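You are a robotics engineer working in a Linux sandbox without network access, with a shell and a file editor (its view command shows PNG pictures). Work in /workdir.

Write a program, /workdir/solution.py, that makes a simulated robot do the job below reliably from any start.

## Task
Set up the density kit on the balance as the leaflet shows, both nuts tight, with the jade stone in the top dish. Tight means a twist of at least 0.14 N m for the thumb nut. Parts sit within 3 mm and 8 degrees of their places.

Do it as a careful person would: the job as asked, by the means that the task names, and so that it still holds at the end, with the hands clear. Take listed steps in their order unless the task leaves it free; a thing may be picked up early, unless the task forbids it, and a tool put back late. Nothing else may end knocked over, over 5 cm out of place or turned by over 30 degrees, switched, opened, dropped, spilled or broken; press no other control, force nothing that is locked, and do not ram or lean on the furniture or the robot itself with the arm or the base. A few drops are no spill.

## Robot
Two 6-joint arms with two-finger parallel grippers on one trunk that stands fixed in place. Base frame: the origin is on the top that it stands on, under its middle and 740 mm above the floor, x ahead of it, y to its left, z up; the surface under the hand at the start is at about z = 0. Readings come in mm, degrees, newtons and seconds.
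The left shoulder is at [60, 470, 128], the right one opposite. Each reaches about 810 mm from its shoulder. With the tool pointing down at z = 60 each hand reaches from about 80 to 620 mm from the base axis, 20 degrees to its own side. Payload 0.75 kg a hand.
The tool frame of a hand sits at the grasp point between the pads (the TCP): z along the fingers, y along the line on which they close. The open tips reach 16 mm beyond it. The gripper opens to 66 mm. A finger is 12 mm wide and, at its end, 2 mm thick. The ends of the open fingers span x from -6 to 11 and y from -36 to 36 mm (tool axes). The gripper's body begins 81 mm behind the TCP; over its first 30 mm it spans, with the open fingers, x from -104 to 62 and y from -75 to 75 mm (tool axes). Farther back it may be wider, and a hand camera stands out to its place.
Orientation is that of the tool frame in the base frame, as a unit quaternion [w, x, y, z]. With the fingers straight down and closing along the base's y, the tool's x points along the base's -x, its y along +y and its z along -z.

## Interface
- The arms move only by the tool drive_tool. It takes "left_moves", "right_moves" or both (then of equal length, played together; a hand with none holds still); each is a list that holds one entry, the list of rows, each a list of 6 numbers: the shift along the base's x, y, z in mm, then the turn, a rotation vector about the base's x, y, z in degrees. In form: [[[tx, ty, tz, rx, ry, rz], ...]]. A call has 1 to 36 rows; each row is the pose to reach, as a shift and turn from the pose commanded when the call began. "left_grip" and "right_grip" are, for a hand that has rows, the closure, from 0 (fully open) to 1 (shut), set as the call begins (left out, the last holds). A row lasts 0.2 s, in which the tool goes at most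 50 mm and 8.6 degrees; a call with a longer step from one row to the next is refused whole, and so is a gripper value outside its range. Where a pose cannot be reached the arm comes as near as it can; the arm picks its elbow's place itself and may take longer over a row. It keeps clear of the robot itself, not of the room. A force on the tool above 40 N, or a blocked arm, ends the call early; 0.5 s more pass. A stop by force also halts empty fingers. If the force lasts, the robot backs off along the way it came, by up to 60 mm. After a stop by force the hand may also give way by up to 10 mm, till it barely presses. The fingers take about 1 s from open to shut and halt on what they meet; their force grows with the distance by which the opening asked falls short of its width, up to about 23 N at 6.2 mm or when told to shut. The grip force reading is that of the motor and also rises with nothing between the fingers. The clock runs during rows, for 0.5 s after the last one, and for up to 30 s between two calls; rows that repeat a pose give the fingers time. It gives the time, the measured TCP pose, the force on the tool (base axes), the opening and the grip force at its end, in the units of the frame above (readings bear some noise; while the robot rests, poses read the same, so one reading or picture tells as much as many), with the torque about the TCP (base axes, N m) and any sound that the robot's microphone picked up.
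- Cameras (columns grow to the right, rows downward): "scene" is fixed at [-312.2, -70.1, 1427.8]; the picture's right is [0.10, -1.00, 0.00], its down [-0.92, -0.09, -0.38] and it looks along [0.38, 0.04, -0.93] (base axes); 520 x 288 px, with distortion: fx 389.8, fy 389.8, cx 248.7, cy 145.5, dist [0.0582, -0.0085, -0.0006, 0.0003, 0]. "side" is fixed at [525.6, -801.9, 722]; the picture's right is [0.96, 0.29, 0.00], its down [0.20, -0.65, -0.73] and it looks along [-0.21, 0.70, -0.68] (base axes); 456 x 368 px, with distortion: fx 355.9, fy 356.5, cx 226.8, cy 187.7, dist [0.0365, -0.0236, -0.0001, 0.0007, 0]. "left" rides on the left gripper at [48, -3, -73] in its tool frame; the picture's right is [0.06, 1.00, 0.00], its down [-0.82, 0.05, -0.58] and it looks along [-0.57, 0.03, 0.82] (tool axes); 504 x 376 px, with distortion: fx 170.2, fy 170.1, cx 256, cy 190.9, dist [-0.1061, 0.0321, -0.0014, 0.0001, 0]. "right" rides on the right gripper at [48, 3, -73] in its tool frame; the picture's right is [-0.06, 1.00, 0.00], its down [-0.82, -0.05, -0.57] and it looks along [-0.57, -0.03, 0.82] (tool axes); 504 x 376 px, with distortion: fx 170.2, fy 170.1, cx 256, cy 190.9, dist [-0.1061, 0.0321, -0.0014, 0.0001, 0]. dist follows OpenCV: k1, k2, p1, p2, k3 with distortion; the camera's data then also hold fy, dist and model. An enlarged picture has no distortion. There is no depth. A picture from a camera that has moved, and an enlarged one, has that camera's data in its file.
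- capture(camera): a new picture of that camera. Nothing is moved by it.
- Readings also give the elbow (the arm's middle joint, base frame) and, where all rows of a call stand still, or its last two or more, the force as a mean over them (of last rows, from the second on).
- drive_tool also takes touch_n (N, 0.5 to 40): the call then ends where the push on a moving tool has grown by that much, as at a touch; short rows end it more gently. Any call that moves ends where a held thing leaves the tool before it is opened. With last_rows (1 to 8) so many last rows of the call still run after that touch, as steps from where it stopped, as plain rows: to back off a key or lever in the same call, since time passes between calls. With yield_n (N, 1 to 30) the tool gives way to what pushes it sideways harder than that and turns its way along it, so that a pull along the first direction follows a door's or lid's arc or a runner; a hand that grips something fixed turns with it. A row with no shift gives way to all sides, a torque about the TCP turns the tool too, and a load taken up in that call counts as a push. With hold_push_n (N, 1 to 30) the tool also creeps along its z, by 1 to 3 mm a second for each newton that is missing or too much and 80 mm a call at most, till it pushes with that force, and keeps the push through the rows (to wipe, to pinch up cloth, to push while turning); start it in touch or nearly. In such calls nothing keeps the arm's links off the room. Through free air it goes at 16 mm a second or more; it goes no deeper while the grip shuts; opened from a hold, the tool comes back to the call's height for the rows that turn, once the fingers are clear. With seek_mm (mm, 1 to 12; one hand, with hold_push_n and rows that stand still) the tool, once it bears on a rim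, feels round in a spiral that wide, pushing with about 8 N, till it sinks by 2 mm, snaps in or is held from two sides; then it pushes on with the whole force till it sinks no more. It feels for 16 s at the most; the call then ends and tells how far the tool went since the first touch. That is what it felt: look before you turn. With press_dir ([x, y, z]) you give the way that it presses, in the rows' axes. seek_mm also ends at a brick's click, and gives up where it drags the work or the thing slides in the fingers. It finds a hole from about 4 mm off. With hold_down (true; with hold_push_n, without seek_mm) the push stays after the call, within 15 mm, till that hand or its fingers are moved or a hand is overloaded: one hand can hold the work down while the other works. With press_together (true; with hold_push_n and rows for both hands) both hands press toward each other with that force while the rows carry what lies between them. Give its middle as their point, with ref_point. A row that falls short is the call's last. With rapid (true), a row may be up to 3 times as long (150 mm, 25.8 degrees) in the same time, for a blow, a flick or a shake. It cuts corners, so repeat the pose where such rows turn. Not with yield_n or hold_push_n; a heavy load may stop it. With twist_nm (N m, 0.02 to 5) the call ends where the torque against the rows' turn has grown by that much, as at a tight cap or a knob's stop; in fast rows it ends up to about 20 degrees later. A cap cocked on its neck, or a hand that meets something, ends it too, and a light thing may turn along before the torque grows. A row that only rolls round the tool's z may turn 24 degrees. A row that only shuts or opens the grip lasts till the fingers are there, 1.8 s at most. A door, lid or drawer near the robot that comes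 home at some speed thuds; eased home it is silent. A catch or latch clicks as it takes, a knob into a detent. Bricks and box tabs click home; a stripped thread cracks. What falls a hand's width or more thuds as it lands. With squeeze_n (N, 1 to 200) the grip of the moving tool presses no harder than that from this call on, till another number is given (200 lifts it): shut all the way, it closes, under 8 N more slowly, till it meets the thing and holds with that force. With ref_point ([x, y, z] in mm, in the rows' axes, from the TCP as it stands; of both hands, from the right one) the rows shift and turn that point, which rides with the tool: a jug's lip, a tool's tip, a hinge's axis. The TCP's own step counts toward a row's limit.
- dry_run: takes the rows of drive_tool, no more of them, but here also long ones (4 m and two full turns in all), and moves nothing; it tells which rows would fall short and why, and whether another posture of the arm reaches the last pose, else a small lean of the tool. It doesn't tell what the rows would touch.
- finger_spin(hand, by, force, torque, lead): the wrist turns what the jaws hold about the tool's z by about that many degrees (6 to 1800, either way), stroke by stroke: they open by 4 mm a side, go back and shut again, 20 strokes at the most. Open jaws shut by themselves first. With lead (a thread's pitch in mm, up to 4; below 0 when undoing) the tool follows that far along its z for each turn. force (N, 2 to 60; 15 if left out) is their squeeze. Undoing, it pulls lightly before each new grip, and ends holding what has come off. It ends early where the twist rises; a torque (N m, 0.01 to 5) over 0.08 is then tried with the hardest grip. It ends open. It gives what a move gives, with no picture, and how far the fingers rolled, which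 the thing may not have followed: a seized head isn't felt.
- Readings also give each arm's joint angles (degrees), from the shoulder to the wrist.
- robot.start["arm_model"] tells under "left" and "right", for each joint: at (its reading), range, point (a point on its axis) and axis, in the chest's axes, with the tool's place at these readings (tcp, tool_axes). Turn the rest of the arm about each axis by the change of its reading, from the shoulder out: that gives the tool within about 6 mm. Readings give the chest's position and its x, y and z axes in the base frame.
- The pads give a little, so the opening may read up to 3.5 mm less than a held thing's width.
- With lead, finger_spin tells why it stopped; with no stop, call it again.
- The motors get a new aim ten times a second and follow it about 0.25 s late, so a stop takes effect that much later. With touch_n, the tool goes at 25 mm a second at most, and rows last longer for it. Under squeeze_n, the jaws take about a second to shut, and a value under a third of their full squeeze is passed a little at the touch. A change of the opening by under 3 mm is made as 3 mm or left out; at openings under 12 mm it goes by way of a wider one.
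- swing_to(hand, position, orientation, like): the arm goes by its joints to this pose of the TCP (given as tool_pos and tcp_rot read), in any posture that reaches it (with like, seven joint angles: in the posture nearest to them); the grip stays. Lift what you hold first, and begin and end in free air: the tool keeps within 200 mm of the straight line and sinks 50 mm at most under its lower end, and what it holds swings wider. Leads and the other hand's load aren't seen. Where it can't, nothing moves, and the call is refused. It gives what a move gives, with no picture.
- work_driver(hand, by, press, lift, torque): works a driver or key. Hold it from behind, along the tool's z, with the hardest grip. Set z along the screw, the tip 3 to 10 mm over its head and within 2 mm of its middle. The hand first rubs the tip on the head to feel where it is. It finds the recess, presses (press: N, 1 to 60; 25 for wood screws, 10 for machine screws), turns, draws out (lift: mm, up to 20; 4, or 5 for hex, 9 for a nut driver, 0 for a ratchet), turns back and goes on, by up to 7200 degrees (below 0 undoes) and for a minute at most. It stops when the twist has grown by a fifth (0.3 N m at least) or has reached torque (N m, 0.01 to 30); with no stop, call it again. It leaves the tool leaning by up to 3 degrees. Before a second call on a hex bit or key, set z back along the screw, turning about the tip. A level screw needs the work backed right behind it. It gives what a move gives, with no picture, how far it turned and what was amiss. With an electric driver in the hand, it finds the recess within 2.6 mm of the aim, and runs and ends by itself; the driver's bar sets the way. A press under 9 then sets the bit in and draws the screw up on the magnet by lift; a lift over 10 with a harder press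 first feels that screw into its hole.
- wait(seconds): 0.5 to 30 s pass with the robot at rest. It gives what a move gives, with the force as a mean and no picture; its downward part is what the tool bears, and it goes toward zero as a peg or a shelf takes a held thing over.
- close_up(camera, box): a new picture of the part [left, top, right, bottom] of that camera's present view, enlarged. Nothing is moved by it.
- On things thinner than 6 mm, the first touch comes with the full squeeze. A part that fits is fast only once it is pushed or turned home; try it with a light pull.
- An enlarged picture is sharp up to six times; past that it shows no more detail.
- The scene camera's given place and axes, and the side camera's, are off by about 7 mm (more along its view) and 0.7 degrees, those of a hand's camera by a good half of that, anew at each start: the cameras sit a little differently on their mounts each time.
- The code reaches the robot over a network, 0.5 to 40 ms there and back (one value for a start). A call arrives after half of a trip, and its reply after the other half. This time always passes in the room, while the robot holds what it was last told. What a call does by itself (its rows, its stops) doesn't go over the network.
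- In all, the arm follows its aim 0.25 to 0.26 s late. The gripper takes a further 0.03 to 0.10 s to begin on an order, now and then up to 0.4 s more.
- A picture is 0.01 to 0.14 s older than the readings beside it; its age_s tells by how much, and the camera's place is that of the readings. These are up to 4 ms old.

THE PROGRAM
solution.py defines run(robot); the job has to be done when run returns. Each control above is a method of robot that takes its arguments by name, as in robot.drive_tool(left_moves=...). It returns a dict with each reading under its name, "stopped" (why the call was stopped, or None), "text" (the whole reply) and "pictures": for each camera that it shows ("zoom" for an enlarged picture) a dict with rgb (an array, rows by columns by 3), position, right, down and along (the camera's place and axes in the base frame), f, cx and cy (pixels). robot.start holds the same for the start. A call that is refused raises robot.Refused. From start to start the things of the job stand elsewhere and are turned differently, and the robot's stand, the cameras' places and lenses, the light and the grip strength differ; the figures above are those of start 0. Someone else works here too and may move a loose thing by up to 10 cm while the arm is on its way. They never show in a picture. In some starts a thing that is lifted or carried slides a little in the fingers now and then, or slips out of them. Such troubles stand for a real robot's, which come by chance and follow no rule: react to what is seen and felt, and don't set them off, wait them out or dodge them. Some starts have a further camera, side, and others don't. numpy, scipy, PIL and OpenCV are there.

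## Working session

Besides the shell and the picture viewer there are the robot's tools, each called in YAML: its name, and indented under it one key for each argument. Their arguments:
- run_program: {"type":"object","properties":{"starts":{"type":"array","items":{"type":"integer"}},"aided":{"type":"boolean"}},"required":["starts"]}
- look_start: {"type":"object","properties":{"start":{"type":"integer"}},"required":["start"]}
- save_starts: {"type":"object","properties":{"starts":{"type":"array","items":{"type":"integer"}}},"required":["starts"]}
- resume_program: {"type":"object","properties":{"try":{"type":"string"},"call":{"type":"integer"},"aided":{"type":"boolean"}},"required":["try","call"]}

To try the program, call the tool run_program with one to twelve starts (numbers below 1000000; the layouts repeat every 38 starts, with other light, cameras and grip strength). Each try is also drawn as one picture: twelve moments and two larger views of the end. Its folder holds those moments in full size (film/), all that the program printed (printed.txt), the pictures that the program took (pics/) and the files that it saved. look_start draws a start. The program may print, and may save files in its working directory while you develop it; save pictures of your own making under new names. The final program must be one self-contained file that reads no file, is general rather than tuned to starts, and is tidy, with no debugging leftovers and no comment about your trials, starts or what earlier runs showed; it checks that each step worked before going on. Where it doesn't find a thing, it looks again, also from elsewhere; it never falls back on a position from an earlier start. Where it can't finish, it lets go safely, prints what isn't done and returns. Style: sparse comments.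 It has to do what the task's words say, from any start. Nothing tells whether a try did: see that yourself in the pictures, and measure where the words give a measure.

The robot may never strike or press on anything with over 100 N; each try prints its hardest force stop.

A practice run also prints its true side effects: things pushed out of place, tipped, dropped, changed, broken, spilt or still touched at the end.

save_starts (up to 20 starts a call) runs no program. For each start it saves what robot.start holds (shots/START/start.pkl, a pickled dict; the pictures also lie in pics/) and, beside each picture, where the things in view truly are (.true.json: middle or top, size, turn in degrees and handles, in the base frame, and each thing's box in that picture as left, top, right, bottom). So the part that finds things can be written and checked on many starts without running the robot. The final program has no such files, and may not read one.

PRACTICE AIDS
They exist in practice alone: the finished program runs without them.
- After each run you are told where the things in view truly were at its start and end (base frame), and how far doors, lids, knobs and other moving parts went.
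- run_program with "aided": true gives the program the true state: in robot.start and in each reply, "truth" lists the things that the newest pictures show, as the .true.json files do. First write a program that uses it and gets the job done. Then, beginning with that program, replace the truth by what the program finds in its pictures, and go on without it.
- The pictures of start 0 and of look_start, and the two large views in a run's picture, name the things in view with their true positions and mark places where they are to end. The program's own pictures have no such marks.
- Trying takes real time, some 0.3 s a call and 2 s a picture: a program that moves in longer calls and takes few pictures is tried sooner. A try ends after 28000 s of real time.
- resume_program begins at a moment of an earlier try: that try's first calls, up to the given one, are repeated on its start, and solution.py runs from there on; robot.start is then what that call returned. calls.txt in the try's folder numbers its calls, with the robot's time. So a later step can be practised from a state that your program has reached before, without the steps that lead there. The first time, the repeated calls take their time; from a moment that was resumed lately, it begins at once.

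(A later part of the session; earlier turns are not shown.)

```bash
cd /workdir; cat src/f_plan.py
```

```text
# ---------------------------------------------------------------- choosing postures, grips and ways
FOREARM = Shape()
FOREARM.rod(38, -30, 320)
NEVER = 1e3


def opening(width):
    return min(66.0, width + 18)


def strain(arm, q):
    """How awkward the posture is."""
    if q is None or q[2] < 28 or not 14 < q[4] < 121 or abs(q[3]) > 115 or abs(q[5]) > 165 or q[2] > 168:
        return NEVER
    elbow = arm.sign * (arm.base[1] + 306 * np.sin(np.radians(q[1] + 11.2)) * np.sin(np.radians(q[0])))
    if elbow > 535 or abs(q[0]) > 125:
        return NEVER
    return (max(0, 62 - q[2]) / 22) ** 2 + (max(0, 35 - q[4], q[4] - 105) / 14) ** 2 + (q[3] / 80) ** 2 + (q[5] / 170) ** 4


class Planner:
    def __init__(self, arms, things):
        self.arms, self.things = arms, things

    def other(self, arm):
        return self.arms[arm is self.arms[0]]

    def obstacles(self, arm, skip=(), partner=False):
        out = [(s, np.eye(4)) for s in ROOM]
        out += [(t.shape, t.pose) for t in self.things if t.found and t not in skip and t is not arm.held]
        if partner:
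            other = self.other(arm)
            out += other.gripper() + [(FOREARM, chain(other.base, other.q)[2])]
        return out

    @staticmethod
    def room(parts, obstacles, limit):
        for a, A in parts:
            for b, B in obstacles:
                limit = gap(a, A, b, B, limit)
                if limit <= 0:
                    return limit
        return limit

    def crowding(self, arm, T, width, rise, obstacles):
        """How tight it is for the gripper at the pose T and on the way straight up from it."""
        body, fingers = 20.0, 6.0
        for height in np.linspace(0, rise, int(rise / 30) + 2):
            parts = arm.gripper(raised(T, height), width)
            body = self.room(parts[:1], obstacles, body)
            fingers = self.room([(s, raised(S, 5 * (height == 0))) for s, S in parts[1:]], obstacles, fingers)
            if body < 5 or fingers < 2:
                return NEVER
        if self.room([(FOREARM, chain(arm.base, arm.joints(T))[2])], obstacles, 20) < 20:
            return NEVER
        return ((20 - body) / 9) ** 2 + ((6 - fingers) / 2.5) ** 2

    @staticmethod
    def effort(arm, T, rise):
        low = strain(arm, ik(arm.base, T))
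        return NEVER if low == NEVER else 0.6 * low + 0.4 * strain(arm, ik(arm.base, raised(T, rise)))

    def best_pose(self, arm, poses, G, width, rise, obstacles, limit=50.0):
        """Of the poses of a thing, the cost and index of the best one for the grip G."""
        best = limit, None
        for cost, k in sorted((self.effort(arm, X @ G, rise), k) for k, X in enumerate(poses)):
            if cost >= best[0]:
                break
            cost += self.crowding(arm, poses[k] @ G, width, rise, obstacles)
            best = min(best, (cost, k), key=lambda c: c[0])
        return best

    def holds(self, thing, poses, grips, rise, spare):
        """For each arm and grip that will do at one of the poses: the cost and the index of that pose."""
        out = {}
        for arm in self.arms:
            obstacles = self.obstacles(arm, [thing])
            for i, (G, width, _) in enumerate(grips):
                cost, k = self.best_pose(arm, poses, G, min(66, width + spare), rise, obstacles, 15.0)
                if k is not None:
                    out[arm, i] = cost, k
        return out

    def strokes(self, thing, poses, grips, rise, spare):
        """As holds, for poses in a ring round a thread: the start of the longest clockwise stroke."""
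        out = {}
        for arm in self.arms:
            obstacles = self.obstacles(arm, [thing])
            for i, (G, width, _) in enumerate(grips):
                joints = [ik(arm.base, X @ G) for X in poses]
                good = [self.effort(arm, X @ G, 14) < 3 and self.crowding(arm, X @ G, width + spare, 14, obstacles) < 4
                        for X in poses]
                for k, X in enumerate(poses):
                    n = 0
                    while n < 22 and good[k - n] and good[k - n - 1] and norm(joints[k - n] - joints[k - n - 1]) < 45:
                        n += 1
                    cost = 24 / max(n, 1) + self.effort(arm, X @ G, rise) / 2 if n > 1 else NEVER
                    if cost < out.get((arm, i), (20,))[0]:
                        out[arm, i] = cost, k
        return out

    def arc(self, arm, thing, X, G, width):
        """How far the tool, at G on the thing's pose X, can turn clockwise about the thing's axis."""
        obstacles, q = self.obstacles(arm, [thing]), ik(arm.base, X @ G)
        for a in range(5, 330, 5):
            T = X @ rz(-a) @ G
            q = ik(arm.base, T, q)
            if strain(arm, q) > 3.5 or self.crowding(arm, T, width, 0, obstacles) > 5:
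                break
        return a - 5

    def spots(self, thing, arms, count=10):
        """Free places on the table, those first that the arms reach with ease."""
        P = thing.shape.skin()[0] @ thing.pose[:3, :3].T
        pad = Shape()
        pad.rod(np.hypot(P[:, 0], P[:, 1]).max() + 25, 1, 60)
        obstacles = self.obstacles(arms[0], [thing])[1:]
        grid = [(x, y) for x in range(90, 541, 30) for y in range(-420, 421, 30)]
        out = []
        for x, y in sorted(grid, key=lambda p: sum((norm(p - arm.base[:2]) - 380) ** 2 for arm in arms)):
            if all(np.hypot(x - a, y - b) > 50 for a, b in out) and self.room([(pad, shift(x, y))], obstacles, 5) > 4:
                out.append((x, y))
                if len(out) == count:
                    break
        return out

    def stopover(self, thing, rest, grips, first, second):
        """Where to put the thing down so that a hold of first brings it and one of second takes it on.

        Both map (arm, grip index) to a cost; rest is the thing's pose on the table, but for its place."""
        best = NEVER, None, None
        yaws = [rz(a) @ rest for a in range(0, 360, 30)]
        for a, b in ((a, b) for a in self.arms for b in self.arms):
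            ends = [sorted((c, i) for (arm, i), c in end.items() if arm is mine)[:4] for end, mine in ((first, a), (second, b))]
            if not all(ends) or ends[0][0][0] + ends[1][0][0] >= best[0]:
                continue
            obstacles = self.obstacles(a, [thing])
            for x, y in self.spots(thing, (a, b)):
                for Y in yaws if thing.kind.period else yaws[:1]:
                    poses = [shift(x, y) @ Y @ S for S in thing.turns()]
                    total, legs = 0, []
                    for end, arm, later in ((ends[0], a, ends[1][0][0]), (ends[1], b, 0)):
                        leg = best[0] - total - later, None, None
                        for cost, i in end:
                            if cost < leg[0]:
                                G, width, _ = grips[i]
                                more, k = self.best_pose(arm, poses, G, opening(width), 45, obstacles, min(leg[0] - cost, 15))
                                leg = leg if k is None else (cost + more, i, k)
                        if leg[1] is None:
                            break
                        total += leg[0]
                        legs.append(leg)
                    else:
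                        best = total + 0.1, (a, legs[0][1]), poses[legs[0][2]]
        return best

    def meeting(self, giver, G1, G2, thing):
        """The cost and pose of the thing in the air at which the giver, holding it by G1, offers it for the grip G2."""
        taker = self.other(giver)
        for back in (0, 25):
            if self.room(giver.gripper(G1, 28), taker.gripper(G2 @ shift(z=-back), 28), 10) < 10:
                return NEVER, None
        down, across = unit(G1[:3, 2] + G2[:3, 2]), unit(G2[:3, 2] - G1[:3, 2]) * giver.sign
        level = inv(pose((G1[:3, 3] + G2[:3, 3]) / 2, np.c_[np.cross(across, -down), across, -down]))
        poses = [shift(x, y, z) @ rz(yaw) @ ry(pitch) @ rx(roll) @ level for x in (220, 320, 400) for y in (-80, 80)
                 for z in (150, 260) for yaw in (-25, 0, 25) for pitch in (-25, 0) for roll in (-15, 15)]
        obstacles = self.obstacles(giver, [thing])
        costs = [strain(giver, ik(giver.base, X @ G1)) + strain(taker, ik(taker.base, X @ G2)) for X in poses]
        for k in np.argsort(costs)[:40]:
            X = poses[k]
            parts = giver.gripper(X @ G1) + taker.gripper(X @ G2) + [(thing.shape, X)]
            if costs[k] < 20 and self.room(parts, obstacles, 40) >= 40:
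                return costs[k], X
        return NEVER, None

    def view(self, arm, point, distance, taken=()):
        """A pose from which the hand's camera sees the point, unlike the poses taken."""
        obstacles, options = self.obstacles(arm), []
        for azimuth in range(0, 360, 20):
            for tilt in (-10, 5, 20, 35, 50):
                R = rz(azimuth) @ ry(180 - tilt)
                T = pose(point) @ R @ ry(-12) @ shift(z=-distance) @ ry(12) @ shift(-48, 0, 73)
                alike = sum(max(0, 1 - norm(diff(T, S)[3:]) / 90) for S in taken)
                options.append((strain(arm, ik(arm.base, T)) + 6 * alike + (tilt / 70) ** 2, T))
        for cost, T in sorted(options, key=lambda o: o[0]):
            if cost < NEVER and self.room(arm.gripper(T, 66), obstacles, 35) >= 35:
                return T
        return None

    def way(self, arm, T):
        """Joint angles along a clear way to the pose T."""
        start, goal = arm.q, ik(arm.base, T)
        if goal is None:
            raise Trouble('the %s arm does not reach that far' % arm.side)
        obstacles = self.obstacles(arm, partner=True)
        ends = [(fk(arm.base, q)[:3, 3], self.free(arm, q, obstacles, 30)) for q in (start, goal)]

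        def worst(path, floor):
            least = 0.0
            for q in sorted(path, key=lambda q: fk(arm.base, q)[2, 3]):
                p = fk(arm.base, q)[:3, 3]
                need = min([30] + [room - 3 + 0.15 * norm(p - at) for at, room in ends])
                least = min(least, self.free(arm, q, obstacles, need) - need if need > 0 else 0)
                if least <= floor:
                    break
            return least

        best = -15.0, None
        for vias in self.detours(arm, start, goal):
            path = self.sample(arm, [start] + vias + [goal])
            if all(strain(arm, q) < NEVER or min(norm(q - start), norm(q - goal)) < 25 for q in path):
                best = max(best, (worst(path, best[0]), path), key=lambda b: b[0])
                if best[0] == 0:
                    break
        if best[1] is None:
            raise Trouble('the %s arm finds no clear way' % arm.side)
        return best[1]

    def free(self, arm, q, obstacles, limit):
        F = chain(arm.base, q)
        parts = arm.gripper(F[6]) + [(FOREARM, F[2])]
        if arm.held:
            parts.append((arm.held.shape, F[6] @ arm.held.local))
        return self.room(parts, obstacles, limit)

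    @staticmethod
    def sample(arm, corners):
        path = []
        for a, b in zip(corners, corners[1:]):
            n = int(max(norm(diff(fk(arm.base, a), fk(arm.base, b))[:3]) / 18, np.abs(b - a).max() / 4)) + 1
            path += list(np.linspace(a, b, n + 1)[1:])
        return path

    @staticmethod
    def detours(arm, start, goal):
        def above(q, height):
            T = fk(arm.base, q)
            inward = unit(np.r_[arm.base[:2] - T[:2, 3], 0])
            for pull in (0, 20, 45, 75, 110, 150, -40, -90):
                up = ik(arm.base, pose(pull * inward) @ raised(T, height))
                if strain(arm, up) < NEVER:
                    return [up]
            return []

        yield []
        z = [fk(arm.base, q)[2, 3] for q in (start, goal)]
        for top in max(z) + np.array([0, 40, 90, 150]):
            yield above(start, top - z[0]) + above(goal, top - z[1])
        chance = np.random.default_rng(0)
        for _ in range(150):
            a, b = above(start, chance.uniform(10, 150)), above(goal, chance.uniform(10, 150))
            middle = (start + goal) / 2 + chance.normal(0, (12, 15, 20, 15, 15, 25)) - (0, 12, 0, 0, 0, 0)
            yield a + [middle] + b
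```

```bash
cd /workdir; cat src/h_job.py
```

```text
# ---------------------------------------------------------------- the job
def corners(T, xs, ys, zs):
    return apply(T, [(x, y, z) for x in xs for y in ys for z in zs])


def bounds(thing, margin=0.0):
    low, high = thing.shape.skin()[1:]
    return corners(thing.pose, *zip(low - margin, high + margin))


def step(name, base, seat, gate, slack, lift=45):
    """The gate is the height over the seat at which the part first meets a rim; slack is the room it has there."""
    return SimpleNamespace(name=name, base=base, seat=seat, gate=gate, slack=slack, lift=lift)


THREAD, PITCH, TIGHT = 4.8, 0.8, 0.21
STEPS = [
    step('collar', 'balance', shift(z=41.5), 22.5, 0.9),
    step('frame', 'balance', shift(z=53), 11, 0.8),
    step('weight', 'frame', shift(79.7, 0, 12), 11, 0.9),
    step('weight', 'frame', shift(-79.7, 0, 12), 11, 0.9),
    step('bridge', 'balance', shift(z=36.5), 5, 0.5),
    step('beaker', 'bridge', shift(z=39), 6, 1.0),
    step('post', 'bridge', shift(0, -43.1, 41), 14, 0.35),
    step('thermometer', 'post', shift(0, 25, 10), 68, 0.9, lift=80),
    step('bar', 'frame', shift(z=129), 22, 0.7),
    step('nut', 'frame', shift(50, 0, 139 + THREAD), 12 - THREAD, 0.7),
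    step('nut', 'frame', shift(-50, 0, 139 + THREAD), 12 - THREAD, 0.7),
    step('hanger', 'bar', shift(z=-92), 102, 1.5, lift=112),
    step('dish', 'hanger', shift(z=112.2), 6.8, 0.8),
    step('jade', 'dish', shift(z=12), 5, 1.5),
]
TIPS = (4, 0, 12)
GRID = np.mgrid[-3:3.1:0.25, -3:3.1:0.25].reshape(2, -1).T
FLAT = spread(0, 0, 0.3, 0.15, 0.15, 0)
ROCKING = spread(0.3, 0.3, 0.4, 2.5, 2.5, 1)


class Job:
    def __init__(self, robot):
        self.robot, self.belief = robot, Belief()
        self.arms = [Arm(robot, self.belief, side) for side in ('left', 'right')]
        names = ['balance', 'holder', 'leaflet'] + [s.name for s in STEPS]
        self.things = [Thing(self.belief, name) for name in names]
        self.eyes = Eyes(robot, self.belief, self.arms, self.things)
        self.plan = Planner(self.arms, self.things)
        self.chance = np.random.default_rng(0)
        self.placed = []

    def the(self, name):
        return next(t for t in self.things if t.name == name)

    # ------------------------------------------------------------ moving about
    def go(self, arm, T, **options):
        stopped = arm.follow(self.plan.way(arm, T), **options)
        if stopped:
            raise Trouble('the %s arm was stopped: %s' % (arm.side, stopped))

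    def slide(self, arm, T, pace=0.4, **options):
        stopped = arm.follow(arm.line(T), pace, **options)
        if stopped:
            raise Trouble('the %s arm was stopped: %s' % (arm.side, stopped))

    def hop(self, arm, T, rise, free=True):
        stopped = arm.hop(T, rise, free)
        if stopped:
            raise Trouble('the %s arm was stopped: %s' % (arm.side, stopped))

    def park(self, arm):
        T = shift(300, 480 * arm.sign - 20, 300) @ ry(175)
        if norm(diff(T, arm.hand.pose)[:3]) > 30:
            self.go(arm, T, rest=0)

    def use(self, arm):
        self.park(self.plan.other(arm))

    def learn_arm(self, arm):
        """Learn the camera's place on the hand, then the joints' offsets from views of the balance."""
        for width in (66, 26):
            arm.grip(width)
            self.eyes.calibrate(arm)
        arm.grip(66)
        self.use(arm)
        balance, taken, good = self.the('balance'), [], 0
        for distance in (260, 220, 190, 190, 220):
            T = self.plan.view(arm, apply(balance.pose, (0, -15, 42)), distance, taken)
            if T is not None and good < 3:
                taken.append(T)
                self.go(arm, T)
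                good += bool(self.eyes.match(balance, self.eyes.picture(arm, bounds(balance, 15)), arm))
        if not good:
            raise Trouble('the %s hand does not see the balance' % arm.side)

    # ------------------------------------------------------------ looking
    def see(self, arm, thing, doubt=0.0):
        """Look at a thing that stands somewhere, perhaps up to some times doubt (mm) off where it is believed."""
        margin = 4 + 2.5 * (doubt + np.sqrt(np.diag(self.belief.doubt(thing, arm.camera))[:3].max()))
        pic = self.eyes.picture(arm, bounds(thing, margin))
        wider = spread(doubt, doubt, 0.7 * doubt, 1, 1, doubt / 2) if doubt else None
        if thing.parent in self.things:
            self.eyes.match(thing.parent, pic, arm, wider)
        return self.eyes.match(thing, pic, arm, wider)

    def see_held(self, arm, pic=None, jolt=1):
        thing = arm.held
        A = adjoint(inv(thing.local) @ shift(4, 0, 10))
        thing.loosen(A @ spread(0.1, 0.02, 0.1, 0.05, 0.25 * jolt, 0.05) @ A.T)
        pic = pic or self.eyes.picture(arm, bounds(thing, 8))
        return self.eyes.match(thing, pic, arm, A @ spread(2, 0.2, 2, 1, 5, 1) @ A.T)

    def see_kit(self, arm, points):
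        """Fit the balance and all that is on it in one picture; gives the picture and what fitted."""
        pic, seen = self.eyes.picture(arm, points), {}
        for thing in [self.the('balance')] + self.placed:
            rocks = thing.name == 'frame'
            if thing.parent:
                thing.loosen(spread(0.03, 0.03, 0.03, *[0.12 if rocks else 0.04] * 3))
            seen[thing] = self.eyes.match(thing, pic, arm, ROCKING if rocks else None)
        return pic, seen

    def see_seat(self, arm, base, seat, whole=False, jolt=1):
        """One picture of the held thing with its seat and what is round it."""
        low, high = arm.held.shape.skin()[1:]
        reach = np.maximum(high[:2] + 6, (32, 20) if base.name == 'frame' else 0)
        points = [corners(arm.held.pose, *zip(low - 3, np.r_[high[:2] + 3, min(high[2], 25)])),
                  corners(base.pose @ seat, *zip(np.r_[-reach, -6], np.r_[reach, 5]))]
        if whole:
            points += [bounds(self.the('balance')), bounds(base), bounds(arm.held)]
        pic, seen = self.see_kit(arm, np.vstack(points))
        return self.see_held(arm, pic, jolt), any(seen.values())

    # ------------------------------------------------------------ taking and setting down
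    def settle(self, arm, goal, point, limits, tries=5):
        """Hop until the point, carried by the tool, is within the limits of where the tool's pose goal has it."""
        bias = np.zeros(6)
        for attempt in range(tries + 1):
            miss = np.r_[apply(arm.hand.pose, point) - apply(goal, point), diff(arm.hand.pose, goal)[3:]]
            share = np.abs(miss) / limits
            if max(norm(share[:2]), *share[2:]) < 1 + 0.1 * attempt:
                return True
            bias += 0.3 * np.clip(miss, -2, 2) * (attempt > 0)
            if attempt < tries:
                self.hop(arm, moved(goal, -bias), 5)
        return False

    def close_on(self, arm, thing, G, width):
        arm.grip(0)
        if not width - 5 < arm.width < width + 3:
            raise Trouble('the grip on the %s reads %.1f mm' % (thing.name, arm.width))
        thing.hang_on(arm.hand)
        arm.held = thing
        A = adjoint(G @ shift(4, 0, 10))
        thing.loosen(A @ spread(0.5, 2, 0.4, 1.5, 1.0, 2 * bool(thing.kind.period)) @ A.T)
        off = untwist(inv(G @ shift(4, 0, 10)) @ inv(thing.local) @ shift(4, 0, 10))
        H = np.linalg.inv(spread(99, 0.25, 99, 0.6, 99, 0.6 if thing.name in ('bar', 'bridge', 'post') else 99))
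        self.belief.learn(np.linalg.inv(A) @ self.belief.between(thing, arm.hand), H, H @ off)

    def pick(self, arm, thing, G, width, lift):
        self.use(arm)
        arm.grip(opening(width))
        self.go(arm, raised(thing.pose @ G, 45))
        if not self.see(arm, thing, 7):
            raise Trouble('the %s is not where it was' % thing.name)
        self.slide(arm, raised(thing.pose @ G, 24))
        self.see(arm, thing)
        self.settle(arm, raised(thing.pose @ G, 24), TIPS, (3.5, 3.5, 6, 2, 2, 2))
        self.slide(arm, raised(thing.pose @ G, 7))
        self.see(arm, thing)
        self.slide(arm, thing.pose @ G, 0.2)
        self.settle(arm, thing.pose @ G, TIPS, (1.5, 1.5, 1.1, 1.5, 1.5, 1.5))
        home = thing.pose
        self.close_on(arm, thing, G, width)
        for height in np.linspace(0, lift, int(lift / 50) + 2)[1:]:
            self.slide(arm, raised(home, height) @ inv(thing.local))
            self.see_held(arm)

    def let_go(self, arm, base, seat, sigma):
        thing = arm.held
        arm.relax()
        thing.hang_on(base)
        width, arm.held = arm.width, None
        arm.grip(min(66, width + 14))
        if seat is not None:
            thing.put(base, seat, spread(*sigma))
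        self.slide(arm, raised(arm.hand.pose, 30))

    def height(self, thing, base, seat):
        return (inv(seat) @ thing.on(base))[2, 3]

    def lower(self, arm, base, seat, height):
        """Straight down to the height over the seat, or as far as it goes."""
        thing = arm.held
        goal = raised(base.pose @ seat if base else seat, height) @ inv(thing.local)
        self.slide(arm, goal, 0.2, free=False, rest=1)
        return self.height(thing, base, seat)

    def put_down(self, arm, X):
        thing = arm.held
        self.go(arm, raised(X, 40) @ inv(thing.local))
        self.see_held(arm)
        self.slide(arm, raised(X, 5) @ inv(thing.local))
        self.settle(arm, raised(X, 5) @ inv(thing.local), TIPS, (4, 4, 3, 1.2, 1.2, 4))
        self.lower(arm, None, X, -2.5)
        self.let_go(arm, None, None, None)
        A = adjoint(inv(thing.pose) @ pose(thing.pose[:3, 3]))
        thing.loosen(A @ spread(1.5, 1.5, 2, 2, 2, 2) @ A.T)
        d = diff(thing.pose, X)
        self.belief.pin(thing, None, moved(X, d * (1, 1, 0, 0, 0, 1)), (5, 5, 5, 5, 5, 5))

    def sink(self, arm, base, seat, bias):
        """Lower the held thing in its hole as far as it goes; gives the height left."""
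        thing = arm.held
        now, stride = self.height(thing, base, seat), 6
        for _ in range(10):
            goal = raised(moved(base.pose @ seat, -bias), max(now - stride, -1.5 if now < 8 else 3))
            self.slide(arm, goal @ inv(thing.local), 0.25, free=False, rest=1)
            before, now = now, self.height(thing, base, seat)
            if now < 0.8 or now > before - 1.5:
                break
            stride = min(2 * stride, 25)
        self.see_seat(arm, base, seat)
        return self.height(thing, base, seat)

    def tap(self, arm, base, seat, s):
        """Tap the held thing onto its seat, learning from each miss where the arm lands and where the hole is."""
        thing = arm.held
        level, bias, odds, taps = s.gate, np.zeros(6), None, 0
        for _ in range(16):
            if odds is None:
                odds = (1 + (GRID ** 2).sum(1) / 0.7) ** -2.2
            aside = np.r_[max(GRID, key=lambda p: odds @ np.exp(-((GRID - p) ** 2).sum(1) / 0.7)), 0, 0, 0, 0]
            low = max(level - 4.5, -2)
            self.hop(arm, raised(moved(base.pose @ seat, aside - bias), low) @ inv(thing.local), level + 4 - low, False)
            self.see_seat(arm, base, seat, jolt=3)
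            miss, now = diff(thing.pose, base.pose @ seat), self.height(thing, base, seat)
            if now < level - 2 or now < 1.5:
                level = now if now < 0.8 else self.sink(arm, base, seat, bias - aside)
                if level < 1.5:
                    return True
                odds = None
            else:
                taps += 1
                bias += max(0.4, 0.9 - 0.2 * taps) * np.clip(miss - aside, -2.5, 2.5) * (1, 1, 0, 0, 0, thing.kind.period > 0)
                odds = odds * (1 - 0.7 * np.exp(-((GRID - miss[:2]) ** 2).sum(1) / (2 * s.slack ** 2)))
        return False

    def insert(self, arm, base, seat, s):
        thing = arm.held
        self.go(arm, raised(base.pose @ seat, s.gate + 22) @ inv(thing.local))
        for _ in range(3):
            self.see_seat(arm, base, seat, whole=True, jolt=4)
            self.see_seat(arm, base, seat)
            self.slide(arm, raised(base.pose @ seat, s.gate + 5) @ inv(thing.local), 0.3)
            self.see_seat(arm, base, seat)
            if self.tap(arm, base, seat, s):
                return
            self.slide(arm, raised(arm.hand.pose, s.gate + 22 - self.height(thing, base, seat)), 0.3)
        raise Trouble('the %s does not go in' % thing.name)

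    # ------------------------------------------------------------ the nuts
    def swivel(self, arm, X, H, start, end, **options):
        """Turn the tool, at H on the pose X, clockwise down the thread; gives how far it went and why it stopped."""
        before, path = arm.hand.pose, [arm.q]
        for a in np.linspace(start, end, int(abs(end - start) / 5) + 2)[1:]:
            path.append(ik(arm.base, X @ shift(z=-PITCH * a / 360) @ rz(-a) @ H, path[-1]))
            if path[-1] is None:
                raise Trouble('the %s arm does not reach that far' % arm.side)
        stopped = arm.follow(path[1:], **options)
        return wrap(-yaw_of(arm.hand.pose @ inv(before)) - 155) + 155, stopped

    def tighten(self, arm, X):
        """Turn on in small steps while the nut resists; gives how far, and whether it bore the full twist twice."""
        H, total, firm = inv(X) @ arm.hand.pose, 0, 0
        for k in range(8):
            total += self.swivel(arm, X, H, 5 * k, 5 * k + 5, free=False)[0]
            firm += arm.twist > TIGHT and arm.width > 15
            if firm == 2 or k > 1 and arm.twist < 0.11:
                break
        return total, firm == 2

    def screw(self, arm, base, seat, G):
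        """Run the held nut down its thread stroke by stroke, and tighten it."""
        nut, total, stopped = arm.held, 0, None
        span, full = self.plan.arc(arm, nut, base.pose @ seat, G, 36), 360 * THREAD / PITCH
        for _ in range(int(1.6 * full / max(span, 20)) + 4):
            X = base.pose @ seat @ pose((inv(seat) @ nut.on(base))[:3, 3])
            H, turned, tight = inv(X) @ arm.hand.pose, 0, False
            if stopped:
                turned, tight = self.tighten(arm, X)
            if not tight and turned < span:
                more, stopped = self.swivel(arm, X, H, turned, span, free=False, twist_nm=0.1)
                turned += more
                if arm.width > 15 and (stopped or arm.twist > 0.15) and turned < span:
                    more, tight = self.tighten(arm, X)
                    turned += more
                stopped = stopped or arm.twist > 0.15
            total += turned
            arm.relax()
            arm.held = None
            arm.grip(36)
            nut.put(base, seat @ shift(z=-THREAD * min(total / full, 1)), spread(0.25, 0.25, 0.5, 0.5, 0.5, 0.1))
            if tight and total > 0.75 * full:
                return
            X = base.pose @ nut.local
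            self.swivel(arm, X, G, turned, 0)
            pic, _ = self.see_kit(arm, corners(nut.pose, (-35, 35), (-25, 25), (-12, 20)))
            if not self.eyes.match(nut, pic, arm):
                raise Trouble('the nut is not on its stud')
            self.settle(arm, base.pose @ seat @ pose((inv(seat) @ nut.on(base))[:3, 3]) @ G, TIPS, (1.5, 1.5, 1.4, 1.5, 1.5, 3))
            arm.grip(0)
        raise Trouble('the nut does not get tight')

    # ------------------------------------------------------------ one part from its place to its seat
    def seats(self, s):
        base = next(t for t in self.things if t.name == s.base)
        seat = s.seat
        if s.name == 'post' and apply(base.on(self.the('balance')), seat[:3, 3])[1] > 0:
            seat = rz(180) @ seat
        return base, seat

    def hand_over(self, giver, X, G, width):
        taker, thing = self.plan.other(giver), giver.held
        taker.grip(28)
        self.go(giver, X @ inv(thing.local))
        self.see_held(giver)
        for back in (60, 28, 0):
            T = thing.pose @ G @ shift(z=-back)
            (self.go if back == 60 else self.slide)(taker, T)
            if not self.see(taker, thing) and back == 28:
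                raise Trouble('the %s hand does not see the %s' % (taker.side, thing.name))
        self.settle(taker, thing.pose @ G, TIPS, (1.3, 1.3, 1.3, 1.2, 1.2, 1.2))
        self.close_on(taker, thing, G, width)
        giver.held = None
        giver.grip(28)
        self.slide(giver, giver.hand.pose @ shift(z=-50))
        self.park(giver)
        self.see_held(taker)

    def fetch(self, thing, base, seat, s):
        """Get the thing into a hand that can set it on its seat; gives that arm and the seat as turned for it."""
        grips, lying = thing.kind.grips, thing.pose[2, 2] < 0.7
        seats = [seat @ S for S in thing.turns()]
        finish = self.plan.strokes if s.name == 'nut' else self.plan.holds
        ends = finish(thing, [base.pose @ X for X in seats], grips, s.gate + 22, 12)
        onward = {key: cost + grips[key[1]][2] for key, (cost, _) in ends.items()}
        takes, meetings = lying_post_grips() if lying else grips, {}
        for _ in range(3):
            turns = thing.turns()
            starts = self.plan.holds(thing, [thing.pose @ S for S in turns], takes, s.lift, 18)
            if lying and not meetings:
                for giver in self.arms:
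                    last = sorted((c, i) for (arm, i), c in onward.items() if arm is not giver)[:2]
                    for j in {j for j, (G, _, _) in enumerate(takes) if (thing.pose @ G)[2, 2] < -0.8}:
                        for cost, i in last:
                            more, X = self.plan.meeting(giver, takes[j][0], grips[i][0], thing)
                            if cost + more / 2 < meetings.get((giver, j), (50,))[0]:
                                meetings[giver, j] = cost + more / 2 + takes[j][2], i, X
                onward = {key: m[0] for key, m in meetings.items()}
            cost, key = min(((starts[k][0] + onward[k], k) for k in starts if k in onward), default=(NEVER, None),
                            key=lambda c: c[0])
            spot = None
            if cost > min(onward.values(), default=0) + 4 and thing.parent is None:
                first = {k: c + takes[k[1]][2] / 2 for k, (c, _) in starts.items()}
                rest = shift(*-thing.pose[:2, 3]) @ thing.pose
                other, via, X = self.plan.stopover(thing, rest, takes, first, onward)
                if other + 2 < cost:
                    key, spot = via, X
            if key is None:
                break
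            (arm, i), (G, width, _) = key, takes[key[1]]
            thing.relabel(turns[starts[key][1]])
            self.pick(arm, thing, G, width, s.lift)
            if spot is not None:
                self.put_down(arm, spot)
                continue
            if lying:
                _, i, X = meetings[key]
                self.hand_over(arm, X, *grips[i][:2])
                arm = self.plan.other(arm)
            return arm, grips[i][0], seats[ends[arm, i][1]]
        raise Trouble('no grip brings the %s to its place' % thing.name)

    def mount(self, s):
        base, seat = self.seats(s)
        goal = (base.pose @ seat)[:3, 3]
        side = min(self.arms, key=lambda arm: norm(goal - arm.base))
        thing = min((t for t in self.things if t.name == s.name and not t.done),
                    key=lambda t: norm(t.pose[:3, 3] - side.base))
        arm, G, seat = self.fetch(thing, base, seat, s)
        self.insert(arm, base, seat, s)
        if s.name == 'nut':
            self.screw(arm, base, seat, G)
            self.slide(arm, raised(arm.hand.pose, 30))
        else:
            self.let_go(arm, base, seat, (s.slack / 2, s.slack / 2, 0.5, 0.5, 0.5, 1))
        pic, _ = self.see_kit(arm, bounds(thing, 25))
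        self.eyes.match(thing, pic, arm, spread(2, 2, 2, 3, 3, 3))
        thing.done = True
        self.placed.append(thing)
```

```bash
cd /workdir; cat dev_tail.py main_a.py build.py plans.py v.py off.py
```

```text
# ================================================================ DEV ONLY
import pickle, time, traceback, os, sys
np.set_printoptions(precision=2, suppress=True, linewidth=200)
class Recorder:
    def __init__(s, robot, n0=0):
        s.robot, s.start, s.n, s.log, s.clock = robot, robot.start, n0, [], 0
        s.Refused = getattr(robot, 'Refused', Exception)
    def __getattr__(s, name):
        def call(**k):
            r = getattr(s.robot, name)(**k); s.n += 1; s.clock = r.get('clock', s.clock)
            s.log.append((s.n, name, k, {a: b for a, b in r.items() if a not in ('pictures',)}))
            if r.get('stopped'): say('STOPPED', r['stopped'])
            if 'sound' in r.get('text', '') or 'heard' in r.get('text', ''): say('SOUND', [l for l in r['text'].split('\n') if 'sound' in l or 'heard' in l])
            return r
        return call
REC = None; OUT = None; T0 = time.time()
def say(*a):
    if OUT: print('%4d %5.0f' % (REC.n, time.time() - T0), *a, file=OUT, flush=True)
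def save_state(job, path, extra=None):
    nodes = job.belief.nodes; ix = lambda n: None if n is None else nodes.index(n)
    st = dict(P=job.belief.P, n=REC.n, extra=extra, placed=[ix(t) for t in job.placed], nodes=[], arms=[], wide={})
    for n in nodes:
        st['nodes'].append({k: (ix(v) if k == 'parent' else v) for k, v in vars(n).items() if k in ('parent', 'local', 'found', 'done', 'q', 'offset', 'play') })
    for a in job.arms: st['arms'].append(dict(aim=a.aim, width=a.width, x=a.lag.x, P=a.lag.P, held=ix(a.held)))
    pickle.dump(st, open(path, 'wb'))
def load_state(job, path):
    st = pickle.load(open(path, 'rb')); nodes = job.belief.nodes; job.belief.P = st['P']
    for n, d in zip(nodes, st['nodes']):
        for k, v in d.items(): setattr(n, k, (None if v is None else nodes[v]) if k == 'parent' else v)
    for a, d in zip(job.arms, st['arms']):
        a.aim, a.width, a.lag.x, a.lag.P, a.held = d['aim'], d['width'], d['x'], d['P'], None if d['held'] is None else nodes[d['held']]
        a.hand.nudge(np.zeros(len(st['P'])))
    job.placed = [nodes[i] for i in st['placed']]
    return st
def truth_pose(t):
    c = np.array(t['centre'], float); n = t['name']
    if n == 'density balance': return shift(c[0], c[1]) @ rz(t['yaw']) @ shift(y=20)
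    if n == 'leaflet': return shift(c[0], c[1]) @ rz(t['yaw']) @ shift(y=-96)
    if n == 'thermometer post': return None
    return shift(c[0], c[1], t['foot_top_z'][0]) @ rz(t['yaw'])
NAMES = {'density balance': 'balance', 'dust collar': 'collar', 'weighing frame': 'frame', 'counterweight': 'weight', 'beaker bridge': 'bridge', 'small beaker': 'beaker', 'thermometer post': 'post', 'thermometer': 'thermometer', 'cross bar': 'bar', 'basket hanger': 'hanger', 'weighing dish': 'dish', 'jade stone': 'jade', 'thumb nut': 'nut', 'parts holder': 'holder', 'leaflet': 'leaflet'}
def post_poses(t):
    c = np.array(t['centre'], float); up = t['foot_top_z'][1] > 20
    rests = [rx(90)] if up else [rx(90) @ rz(90), rx(90) @ rz(-90)]
    return [pose([c[0], c[1], 17.3 if up else 4.9]) @ rz(t['yaw'] + a) @ R @ shift(0, -13.3, -39) for R in rests for a in (0, 90, 180, 270)]
def set_truth(job, truth, post=0):
    for t in truth:
        name = NAMES[t['name']]; th = next((x for x in job.things if x.name == name and not x.found), None)
        if th is None: continue
        T = post_poses(t)[post] if name == 'post' else truth_pose(t)
        A = adjoint(inv(T) @ pose(T[:3, 3]))
        th.put(None, T, A @ (spread(2, 2, 0, 0, 0, 2 if th.kind.period else .1) + FLAT * (30 if name == 'post' else 1)) @ A.T); th.found = True
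    for name, p in (('hanger', (52, -6, 26)), ('thermometer', (-5, -6, 60))):
        job.the(name).put(job.the('holder'), pose(p), spread(1, 1, .4, 1, 1, .1))
    if not job.the('leaflet').found:
        job.the('leaflet').put(None, shift(525, -40) @ rz(-90), np.eye(6)); job.the('leaflet').found = True
SHOW = {'n': None}
def flush_show():
    if SHOW['n'] is not None: cv2.imwrite('v/%04d.jpg' % SHOW['n'], SHOW['im'], [1, 88]); SHOW['n'] = None
def hook(job):
    os.makedirs('v', exist_ok=True); os.makedirs('m', exist_ok=True)
    measure = job.eyes.measure
    def m(node, group, pic, owner, screens, wider=0):
        T_before, doubt = node.pose, job.belief.doubt(node, owner.camera)
        f = measure(node, group, pic, owner, screens, wider); name = getattr(node, 'name', 'fingers'); shape = group[0][0]
        if sys._getframe(2).f_code.co_name == 'catch_up' or sys._getframe(1).f_code.co_name == 'catch_up':
            SHOW['cu'] = SHOW.get('cu', [])[-1:] + [f]
            a = SHOW['cu'][0]
            if np.ndim(wider) and f and f.count > 25 and f.score > max(GOOD_FIT, a.score + .04 if a and a.odd < 25 else 0): say('    CATCH UP %s %.2f -> %.2f n%d' % (name, a.score if a else 0, f.score, f.count), untwist(inv(T_before) @ f.T))
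            return f
        if SHOW['n'] != REC.n:
            flush_show(); SHOW.update(n=REC.n, im=cv2.resize(cv2.cvtColor(pic.rgb, cv2.COLOR_RGB2BGR), None, fx=1.5, fy=1.5), k=0, recs=[])
            cv2.putText(SHOW['im'], '%d %s' % (REC.n, owner.side), (4, 16), 0, .55, (0, 0, 255), 1, cv2.LINE_AA)
        if f and f.count >= 14:
            C = inv(owner.camera.pose); o = outline(pic, shape, C @ f.T, [(s, C @ S) for s, S in screens], 6)
            col = [(0, 0, 255), (0, 255, 0), (255, 255, 0), (255, 0, 255), (0, 255, 255)][SHOW['k'] % 5]; SHOW['k'] += 1
            for u in o.u: cv2.circle(SHOW['im'], tuple(int(round(a)) for a in ((u + .5) * 1.5 - .5) * 8), 6, col, -1, cv2.LINE_AA, 3)
            cv2.putText(SHOW['im'], '%s %.2f n%d odd%.0f' % (name, f.score, f.count, f.odd), (4, 16 + 16 * SHOW['k']), 0, .45, col, 1, cv2.LINE_AA)
            say('    fit %s%s %.2f n%d odd %.1f' % (name, '', f.score, f.count, f.odd), untwist(inv(T_before) @ f.T))
            SHOW['recs'].append(dict(name=name, T=C @ f.T, T0=C @ T_before, doubt=doubt, score=f.score, count=f.count, odd=f.odd, held=getattr(owner, 'held', None) is node))
            st = dict(recs=SHOW['recs'], side=owner.side, cam=dict(f=pic.f[0], fy=pic.f[1], cx=pic.c[0], cy=pic.c[1], dist=pic.dist), C=owner.camera.pose,
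                      things=[(t.name, C @ t.pose) for t in job.things if t.found], hands=[(a.side, C @ a.hand.pose, a.width) for a in job.arms])
            pickle.dump(st, open('m/%04d.pkl' % REC.n, 'wb'))
        return f
    job.eyes.measure = m
    def wrap_(name, before=None, after=None):
        fn = getattr(job, name, None)
        if fn is None: return
        def w(*a, **k):
            if before: say(name, before(*a, **k))
            r = fn(*a, **k)
            if after and after(r, *a, **k): say(name + '>', after(r, *a, **k))
            return r
        setattr(job, name, w)
    def rel(arm, base, seat):
        d = untwist(inv(seat) @ arm.held.on(base)); sd = np.sqrt(np.diag(job.belief.doubt(arm.held, base)))
        return '%s sd %s F %s' % (d, sd[:3], arm.reply[arm.side + '_force'])
    tilt = lambda T: 'tilt %.0f' % angle(T[:3, 2], -UP)
    wrap_('pick', lambda arm, thing, G, width, lift: '%s %s %s q %s' % (arm.side, thing.name, tilt(thing.pose @ G), ik(arm.base, thing.pose @ G).round(0)))
    wrap_('close_on', lambda arm, thing, G, width: untwist(inv(G) @ inv(thing.pose) @ arm.hand.pose), lambda r, arm, thing, G, width: 'width %.1f' % arm.width)
    wrap_('sink', None, lambda r, arm, *a: '%.1f' % r)
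    wrap_('insert', lambda arm, base, seat, s, *a: '%s %s q %s' % (arm.side, s.name, ik(arm.base, base.pose @ seat @ inv(arm.held.local)).round(0)))
    wrap_('see_seat', None, lambda r, arm, base, seat, *a, **k: '%s %s' % (r, rel(arm, base, seat)))
    wrap_('lower', None, lambda r, arm, base, seat, h: 'to %.1f %s' % (h, rel(arm, base, seat)))
    wrap_('put_down', lambda arm, X: X[:3, 3]); wrap_('hand_over', lambda arm, X, *a: X[:3, 3])
    def after_settle(r, arm, goal, point, *a, **k):
        return '%s %s' % (r, np.r_[apply(arm.hand.pose, point) - apply(goal, point), diff(arm.hand.pose, goal)[3:]])
    wrap_('settle', None, after_settle)
    wrap_('learn_arm', None, lambda r, arm: 'offsets %s sd %s' % (arm.hand.offset, np.sqrt(np.diag(job.belief.P)[arm.hand.slot])))
    wrap_('swivel', None, lambda r, arm, X, H, a, b, **k: '%.0f..%.0f went %.0f twist %.2f w %.1f F %s %s' % (a, b, r[0], arm.twist, arm.width, arm.reply[arm.side + '_force'], (r[1] or '')[:90]))
    wrap_('see_kit', None, lambda r, arm, *a: 'frame %s' % untwist(inv(STEPS[1].seat) @ job.the('frame').on(job.the('balance')) @ rz(180 * (abs(yaw_of(job.the('frame').local)) > 90))) if job.the('frame').done and not arm.held else '')
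    job.wrap_, job.rel = wrap_, rel
def begin(robot):
    """Sets up the recorder and the job, from a checkpoint where RESUME names one."""
    global REC, OUT
    OUT = open('log.txt', 'w'); REC = Recorder(robot)
    if RESUME:
        REC.start = pickle.load(open(os.path.dirname(RESUME) + '/start.pkl', 'rb'))
    pickle.dump(REC.start, open('start.pkl', 'wb'))
    job = Job(REC); st = None
    if RESUME:
        st = load_state(job, RESUME); REC.n = st['n']
    hook(job)
    return job, st
def finish():
    flush_show(); pickle.dump(REC.log, open('calls.pkl', 'wb')); say('END clock', REC.clock, 'cpu %.0f' % time.process_time())
def checkpoint(job, tag, extra=None):
    save_state(job, 'ck_%s.pkl' % tag, extra); say('CHECKPOINT', tag, 'call', REC.n)
def survey_shots(job, robot):
    """Scene tiles and hand pictures, with the truth, for offline work on the detector."""
    shots, truth = [], {}
    def note(r):
        for t in r.get('truth') or []: truth[t['name'], tuple(np.round(np.array(t['centre']) / 8))] = t
    note(robot.start)
    def keep(owner, r, key):
        note(r); d = dict(r['pictures'][key]); d['rgb'] = cv2.imencode('.png', d['rgb'])[1]
        shots.append(dict(side=owner.side, zoom=key == 'zoom', data=d, C=owner.camera.pose, hands=[(a.side, a.hand.q, a.width) for a in job.arms]))
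    r = REC.capture(camera='scene'); keep(job.eyes, r, 'scene')
    wide = job.eyes.wide
    u = wide.project(apply(inv(wide.given), corners(np.eye(4), (0, 620), (-540, 500), (0, 60))))
    size = np.array([wide.w, wide.h], float); lo, hi = np.clip(u.min(0), 0, size), np.clip(u.max(0), 0, size)
    tile = size / (wide.f[0] / 1500 * 1) / 1.0 * 0 + size / np.clip(1550 / wide.f[0], 3, 6)
    n = np.ceil((hi - lo - 0.15 * tile) / (0.85 * tile)).astype(int)
    for x in np.linspace(lo[0], hi[0] - tile[0], n[0]):
        for y in np.linspace(lo[1], hi[1] - tile[1], n[1]):
            keep(job.eyes, REC.close_up(camera='scene', box=[x, y, x + tile[0], y + tile[1]]), 'zoom')
    for arm in job.arms:
        arm.grip(66)
        for x, y, az in ((230, 300, 65), (330, 380, 140)):
            job.go(arm, shift(x, y * arm.sign, 330) @ rz(-az * arm.sign) @ ry(180))
            keep(arm, REC.capture(camera=arm.side), arm.side)
            for bx, by in ((40, 30), (234, 30), (40, 174), (234, 174)):
                keep(arm, REC.close_up(camera=arm.side, box=[bx, by, bx + 230, by + 172]), 'zoom')
        job.park(arm)
    pickle.dump(dict(shots=shots, truth=list(truth.values())), open('survey.pkl', 'wb'))
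    return list(truth.values())

def run(robot):
    job, st = begin(robot)
    try:
        key = int(abs(REC.start['left_tool_pos'][0]) * 10) % 1000
        todo = PLANS.get(key, list(range(14)))
        if st is None:
            for arm in job.arms: job.park(arm)
            truth = survey_shots(job, robot)
            set_truth(job, truth)
            bal, post = job.the('balance'), job.the('post')
            job.eyes.match(bal, job.eyes.picture(job.eyes, bounds(bal, 30)), job.eyes)
            t = next(t for t in truth if t['name'] == 'thermometer post')
            pic = job.eyes.picture(job.eyes, bounds(post, 40)); sc = []
            for T in post_poses(t):
                post.local = T; f = job.eyes.measure(post, [(post.shape, np.eye(4))], pic, job.eyes, []); sc.append(f.score if f else 0)
            T = post_poses(t)[int(np.argmax(sc))]; A = adjoint(inv(T) @ pose(T[:3, 3])); post.put(None, T, A @ spread(2, 2, 1, 2, 2, 2) @ A.T); say('post', np.array(sc))
            if todo:
                for arm in job.arms: job.learn_arm(arm)
            checkpoint(job, '0', 0)
        for n, k in enumerate(todo):
            if st and n < st['extra']: continue
            s = STEPS[k]; say('=== STEP', k, s.name)
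            job.mount(s)
            checkpoint(job, str(n + 1), n + 1)
    except Exception:
        say(traceback.format_exc()); print(traceback.format_exc()[-300:])
    finish()

PLANS={59: [1, 8, 11, 12, 13], 841: [1, 4, 5, 8, 11, 12, 13], 693: [1, 2, 3, 8, 9], 804: [1, 8, 10], 614: [1, 4, 5, 6, 7], 927: [1, 2, 3, 8, 10], 324: [1, 8, 11, 12, 13], 69: [0, 1, 2, 3, 4], 109: [4, 6, 7], 930: [1, 8, 9], 726: [1, 8, 11, 12, 13], 532: [1, 8, 10]}
import sys,glob
def core(): return ''.join(open(f).read() for f in sorted(glob.glob('/workdir/src/*.py')))
if __name__=='__main__':
    if sys.argv[1]=='final': src=core()
    else:
        res=repr('/workdir/runs/'+sys.argv[2]) if len(sys.argv)>2 and sys.argv[2]!='-' else 'None'
        src='import faulthandler; faulthandler.dump_traceback_later(6000, exit=True)\n'+core()+open('dev_tail.py').read()+f'\nRESUME={res}\nARGS={sys.argv[3:]!r}\n'+open(sys.argv[1]).read()
    compile(src,'solution.py','exec'); open('/workdir/solution.py','w').write(src); print('built',len(src.split('\n')),'lines')
import pickle,sys
def key(i): return int(abs(pickle.load(open(f'/workdir/shots/{i}/start.pkl','rb'))['left_tool_pos'][0])*10)%1000
def write(main,plans):
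    s=open(main).read().split('\nPLANS=')[0]; d={key(i):v for i,v in plans.items()}; assert len(d)==len(plans)
    open(main,'w').write(s+'\nPLANS=%r\n'%d)
import sys,glob
from mont import mont
run=sys.argv[1]; fs=sorted(glob.glob(f'runs/{run}/v/*.jpg')); sel=[]
for a in sys.argv[2].split(','):
    lo,hi=(a.split('-')*2)[:2]; sel+=[f for f in fs if int(lo)<=int(f[-8:-4])<=int(hi)]
mont(sel,'tmp/a.png',int(sys.argv[3]) if len(sys.argv)>3 else 4,float(sys.argv[4]) if len(sys.argv)>4 else .62)
import os; os.environ.setdefault('OMP_NUM_THREADS','1'); os.environ.setdefault('OPENBLAS_NUM_THREADS','1')
import build as _b
exec(compile(_b.core()+open('/workdir/dev_tail.py').read(),'core','exec'))
from mont import mont
from truth import truth
```

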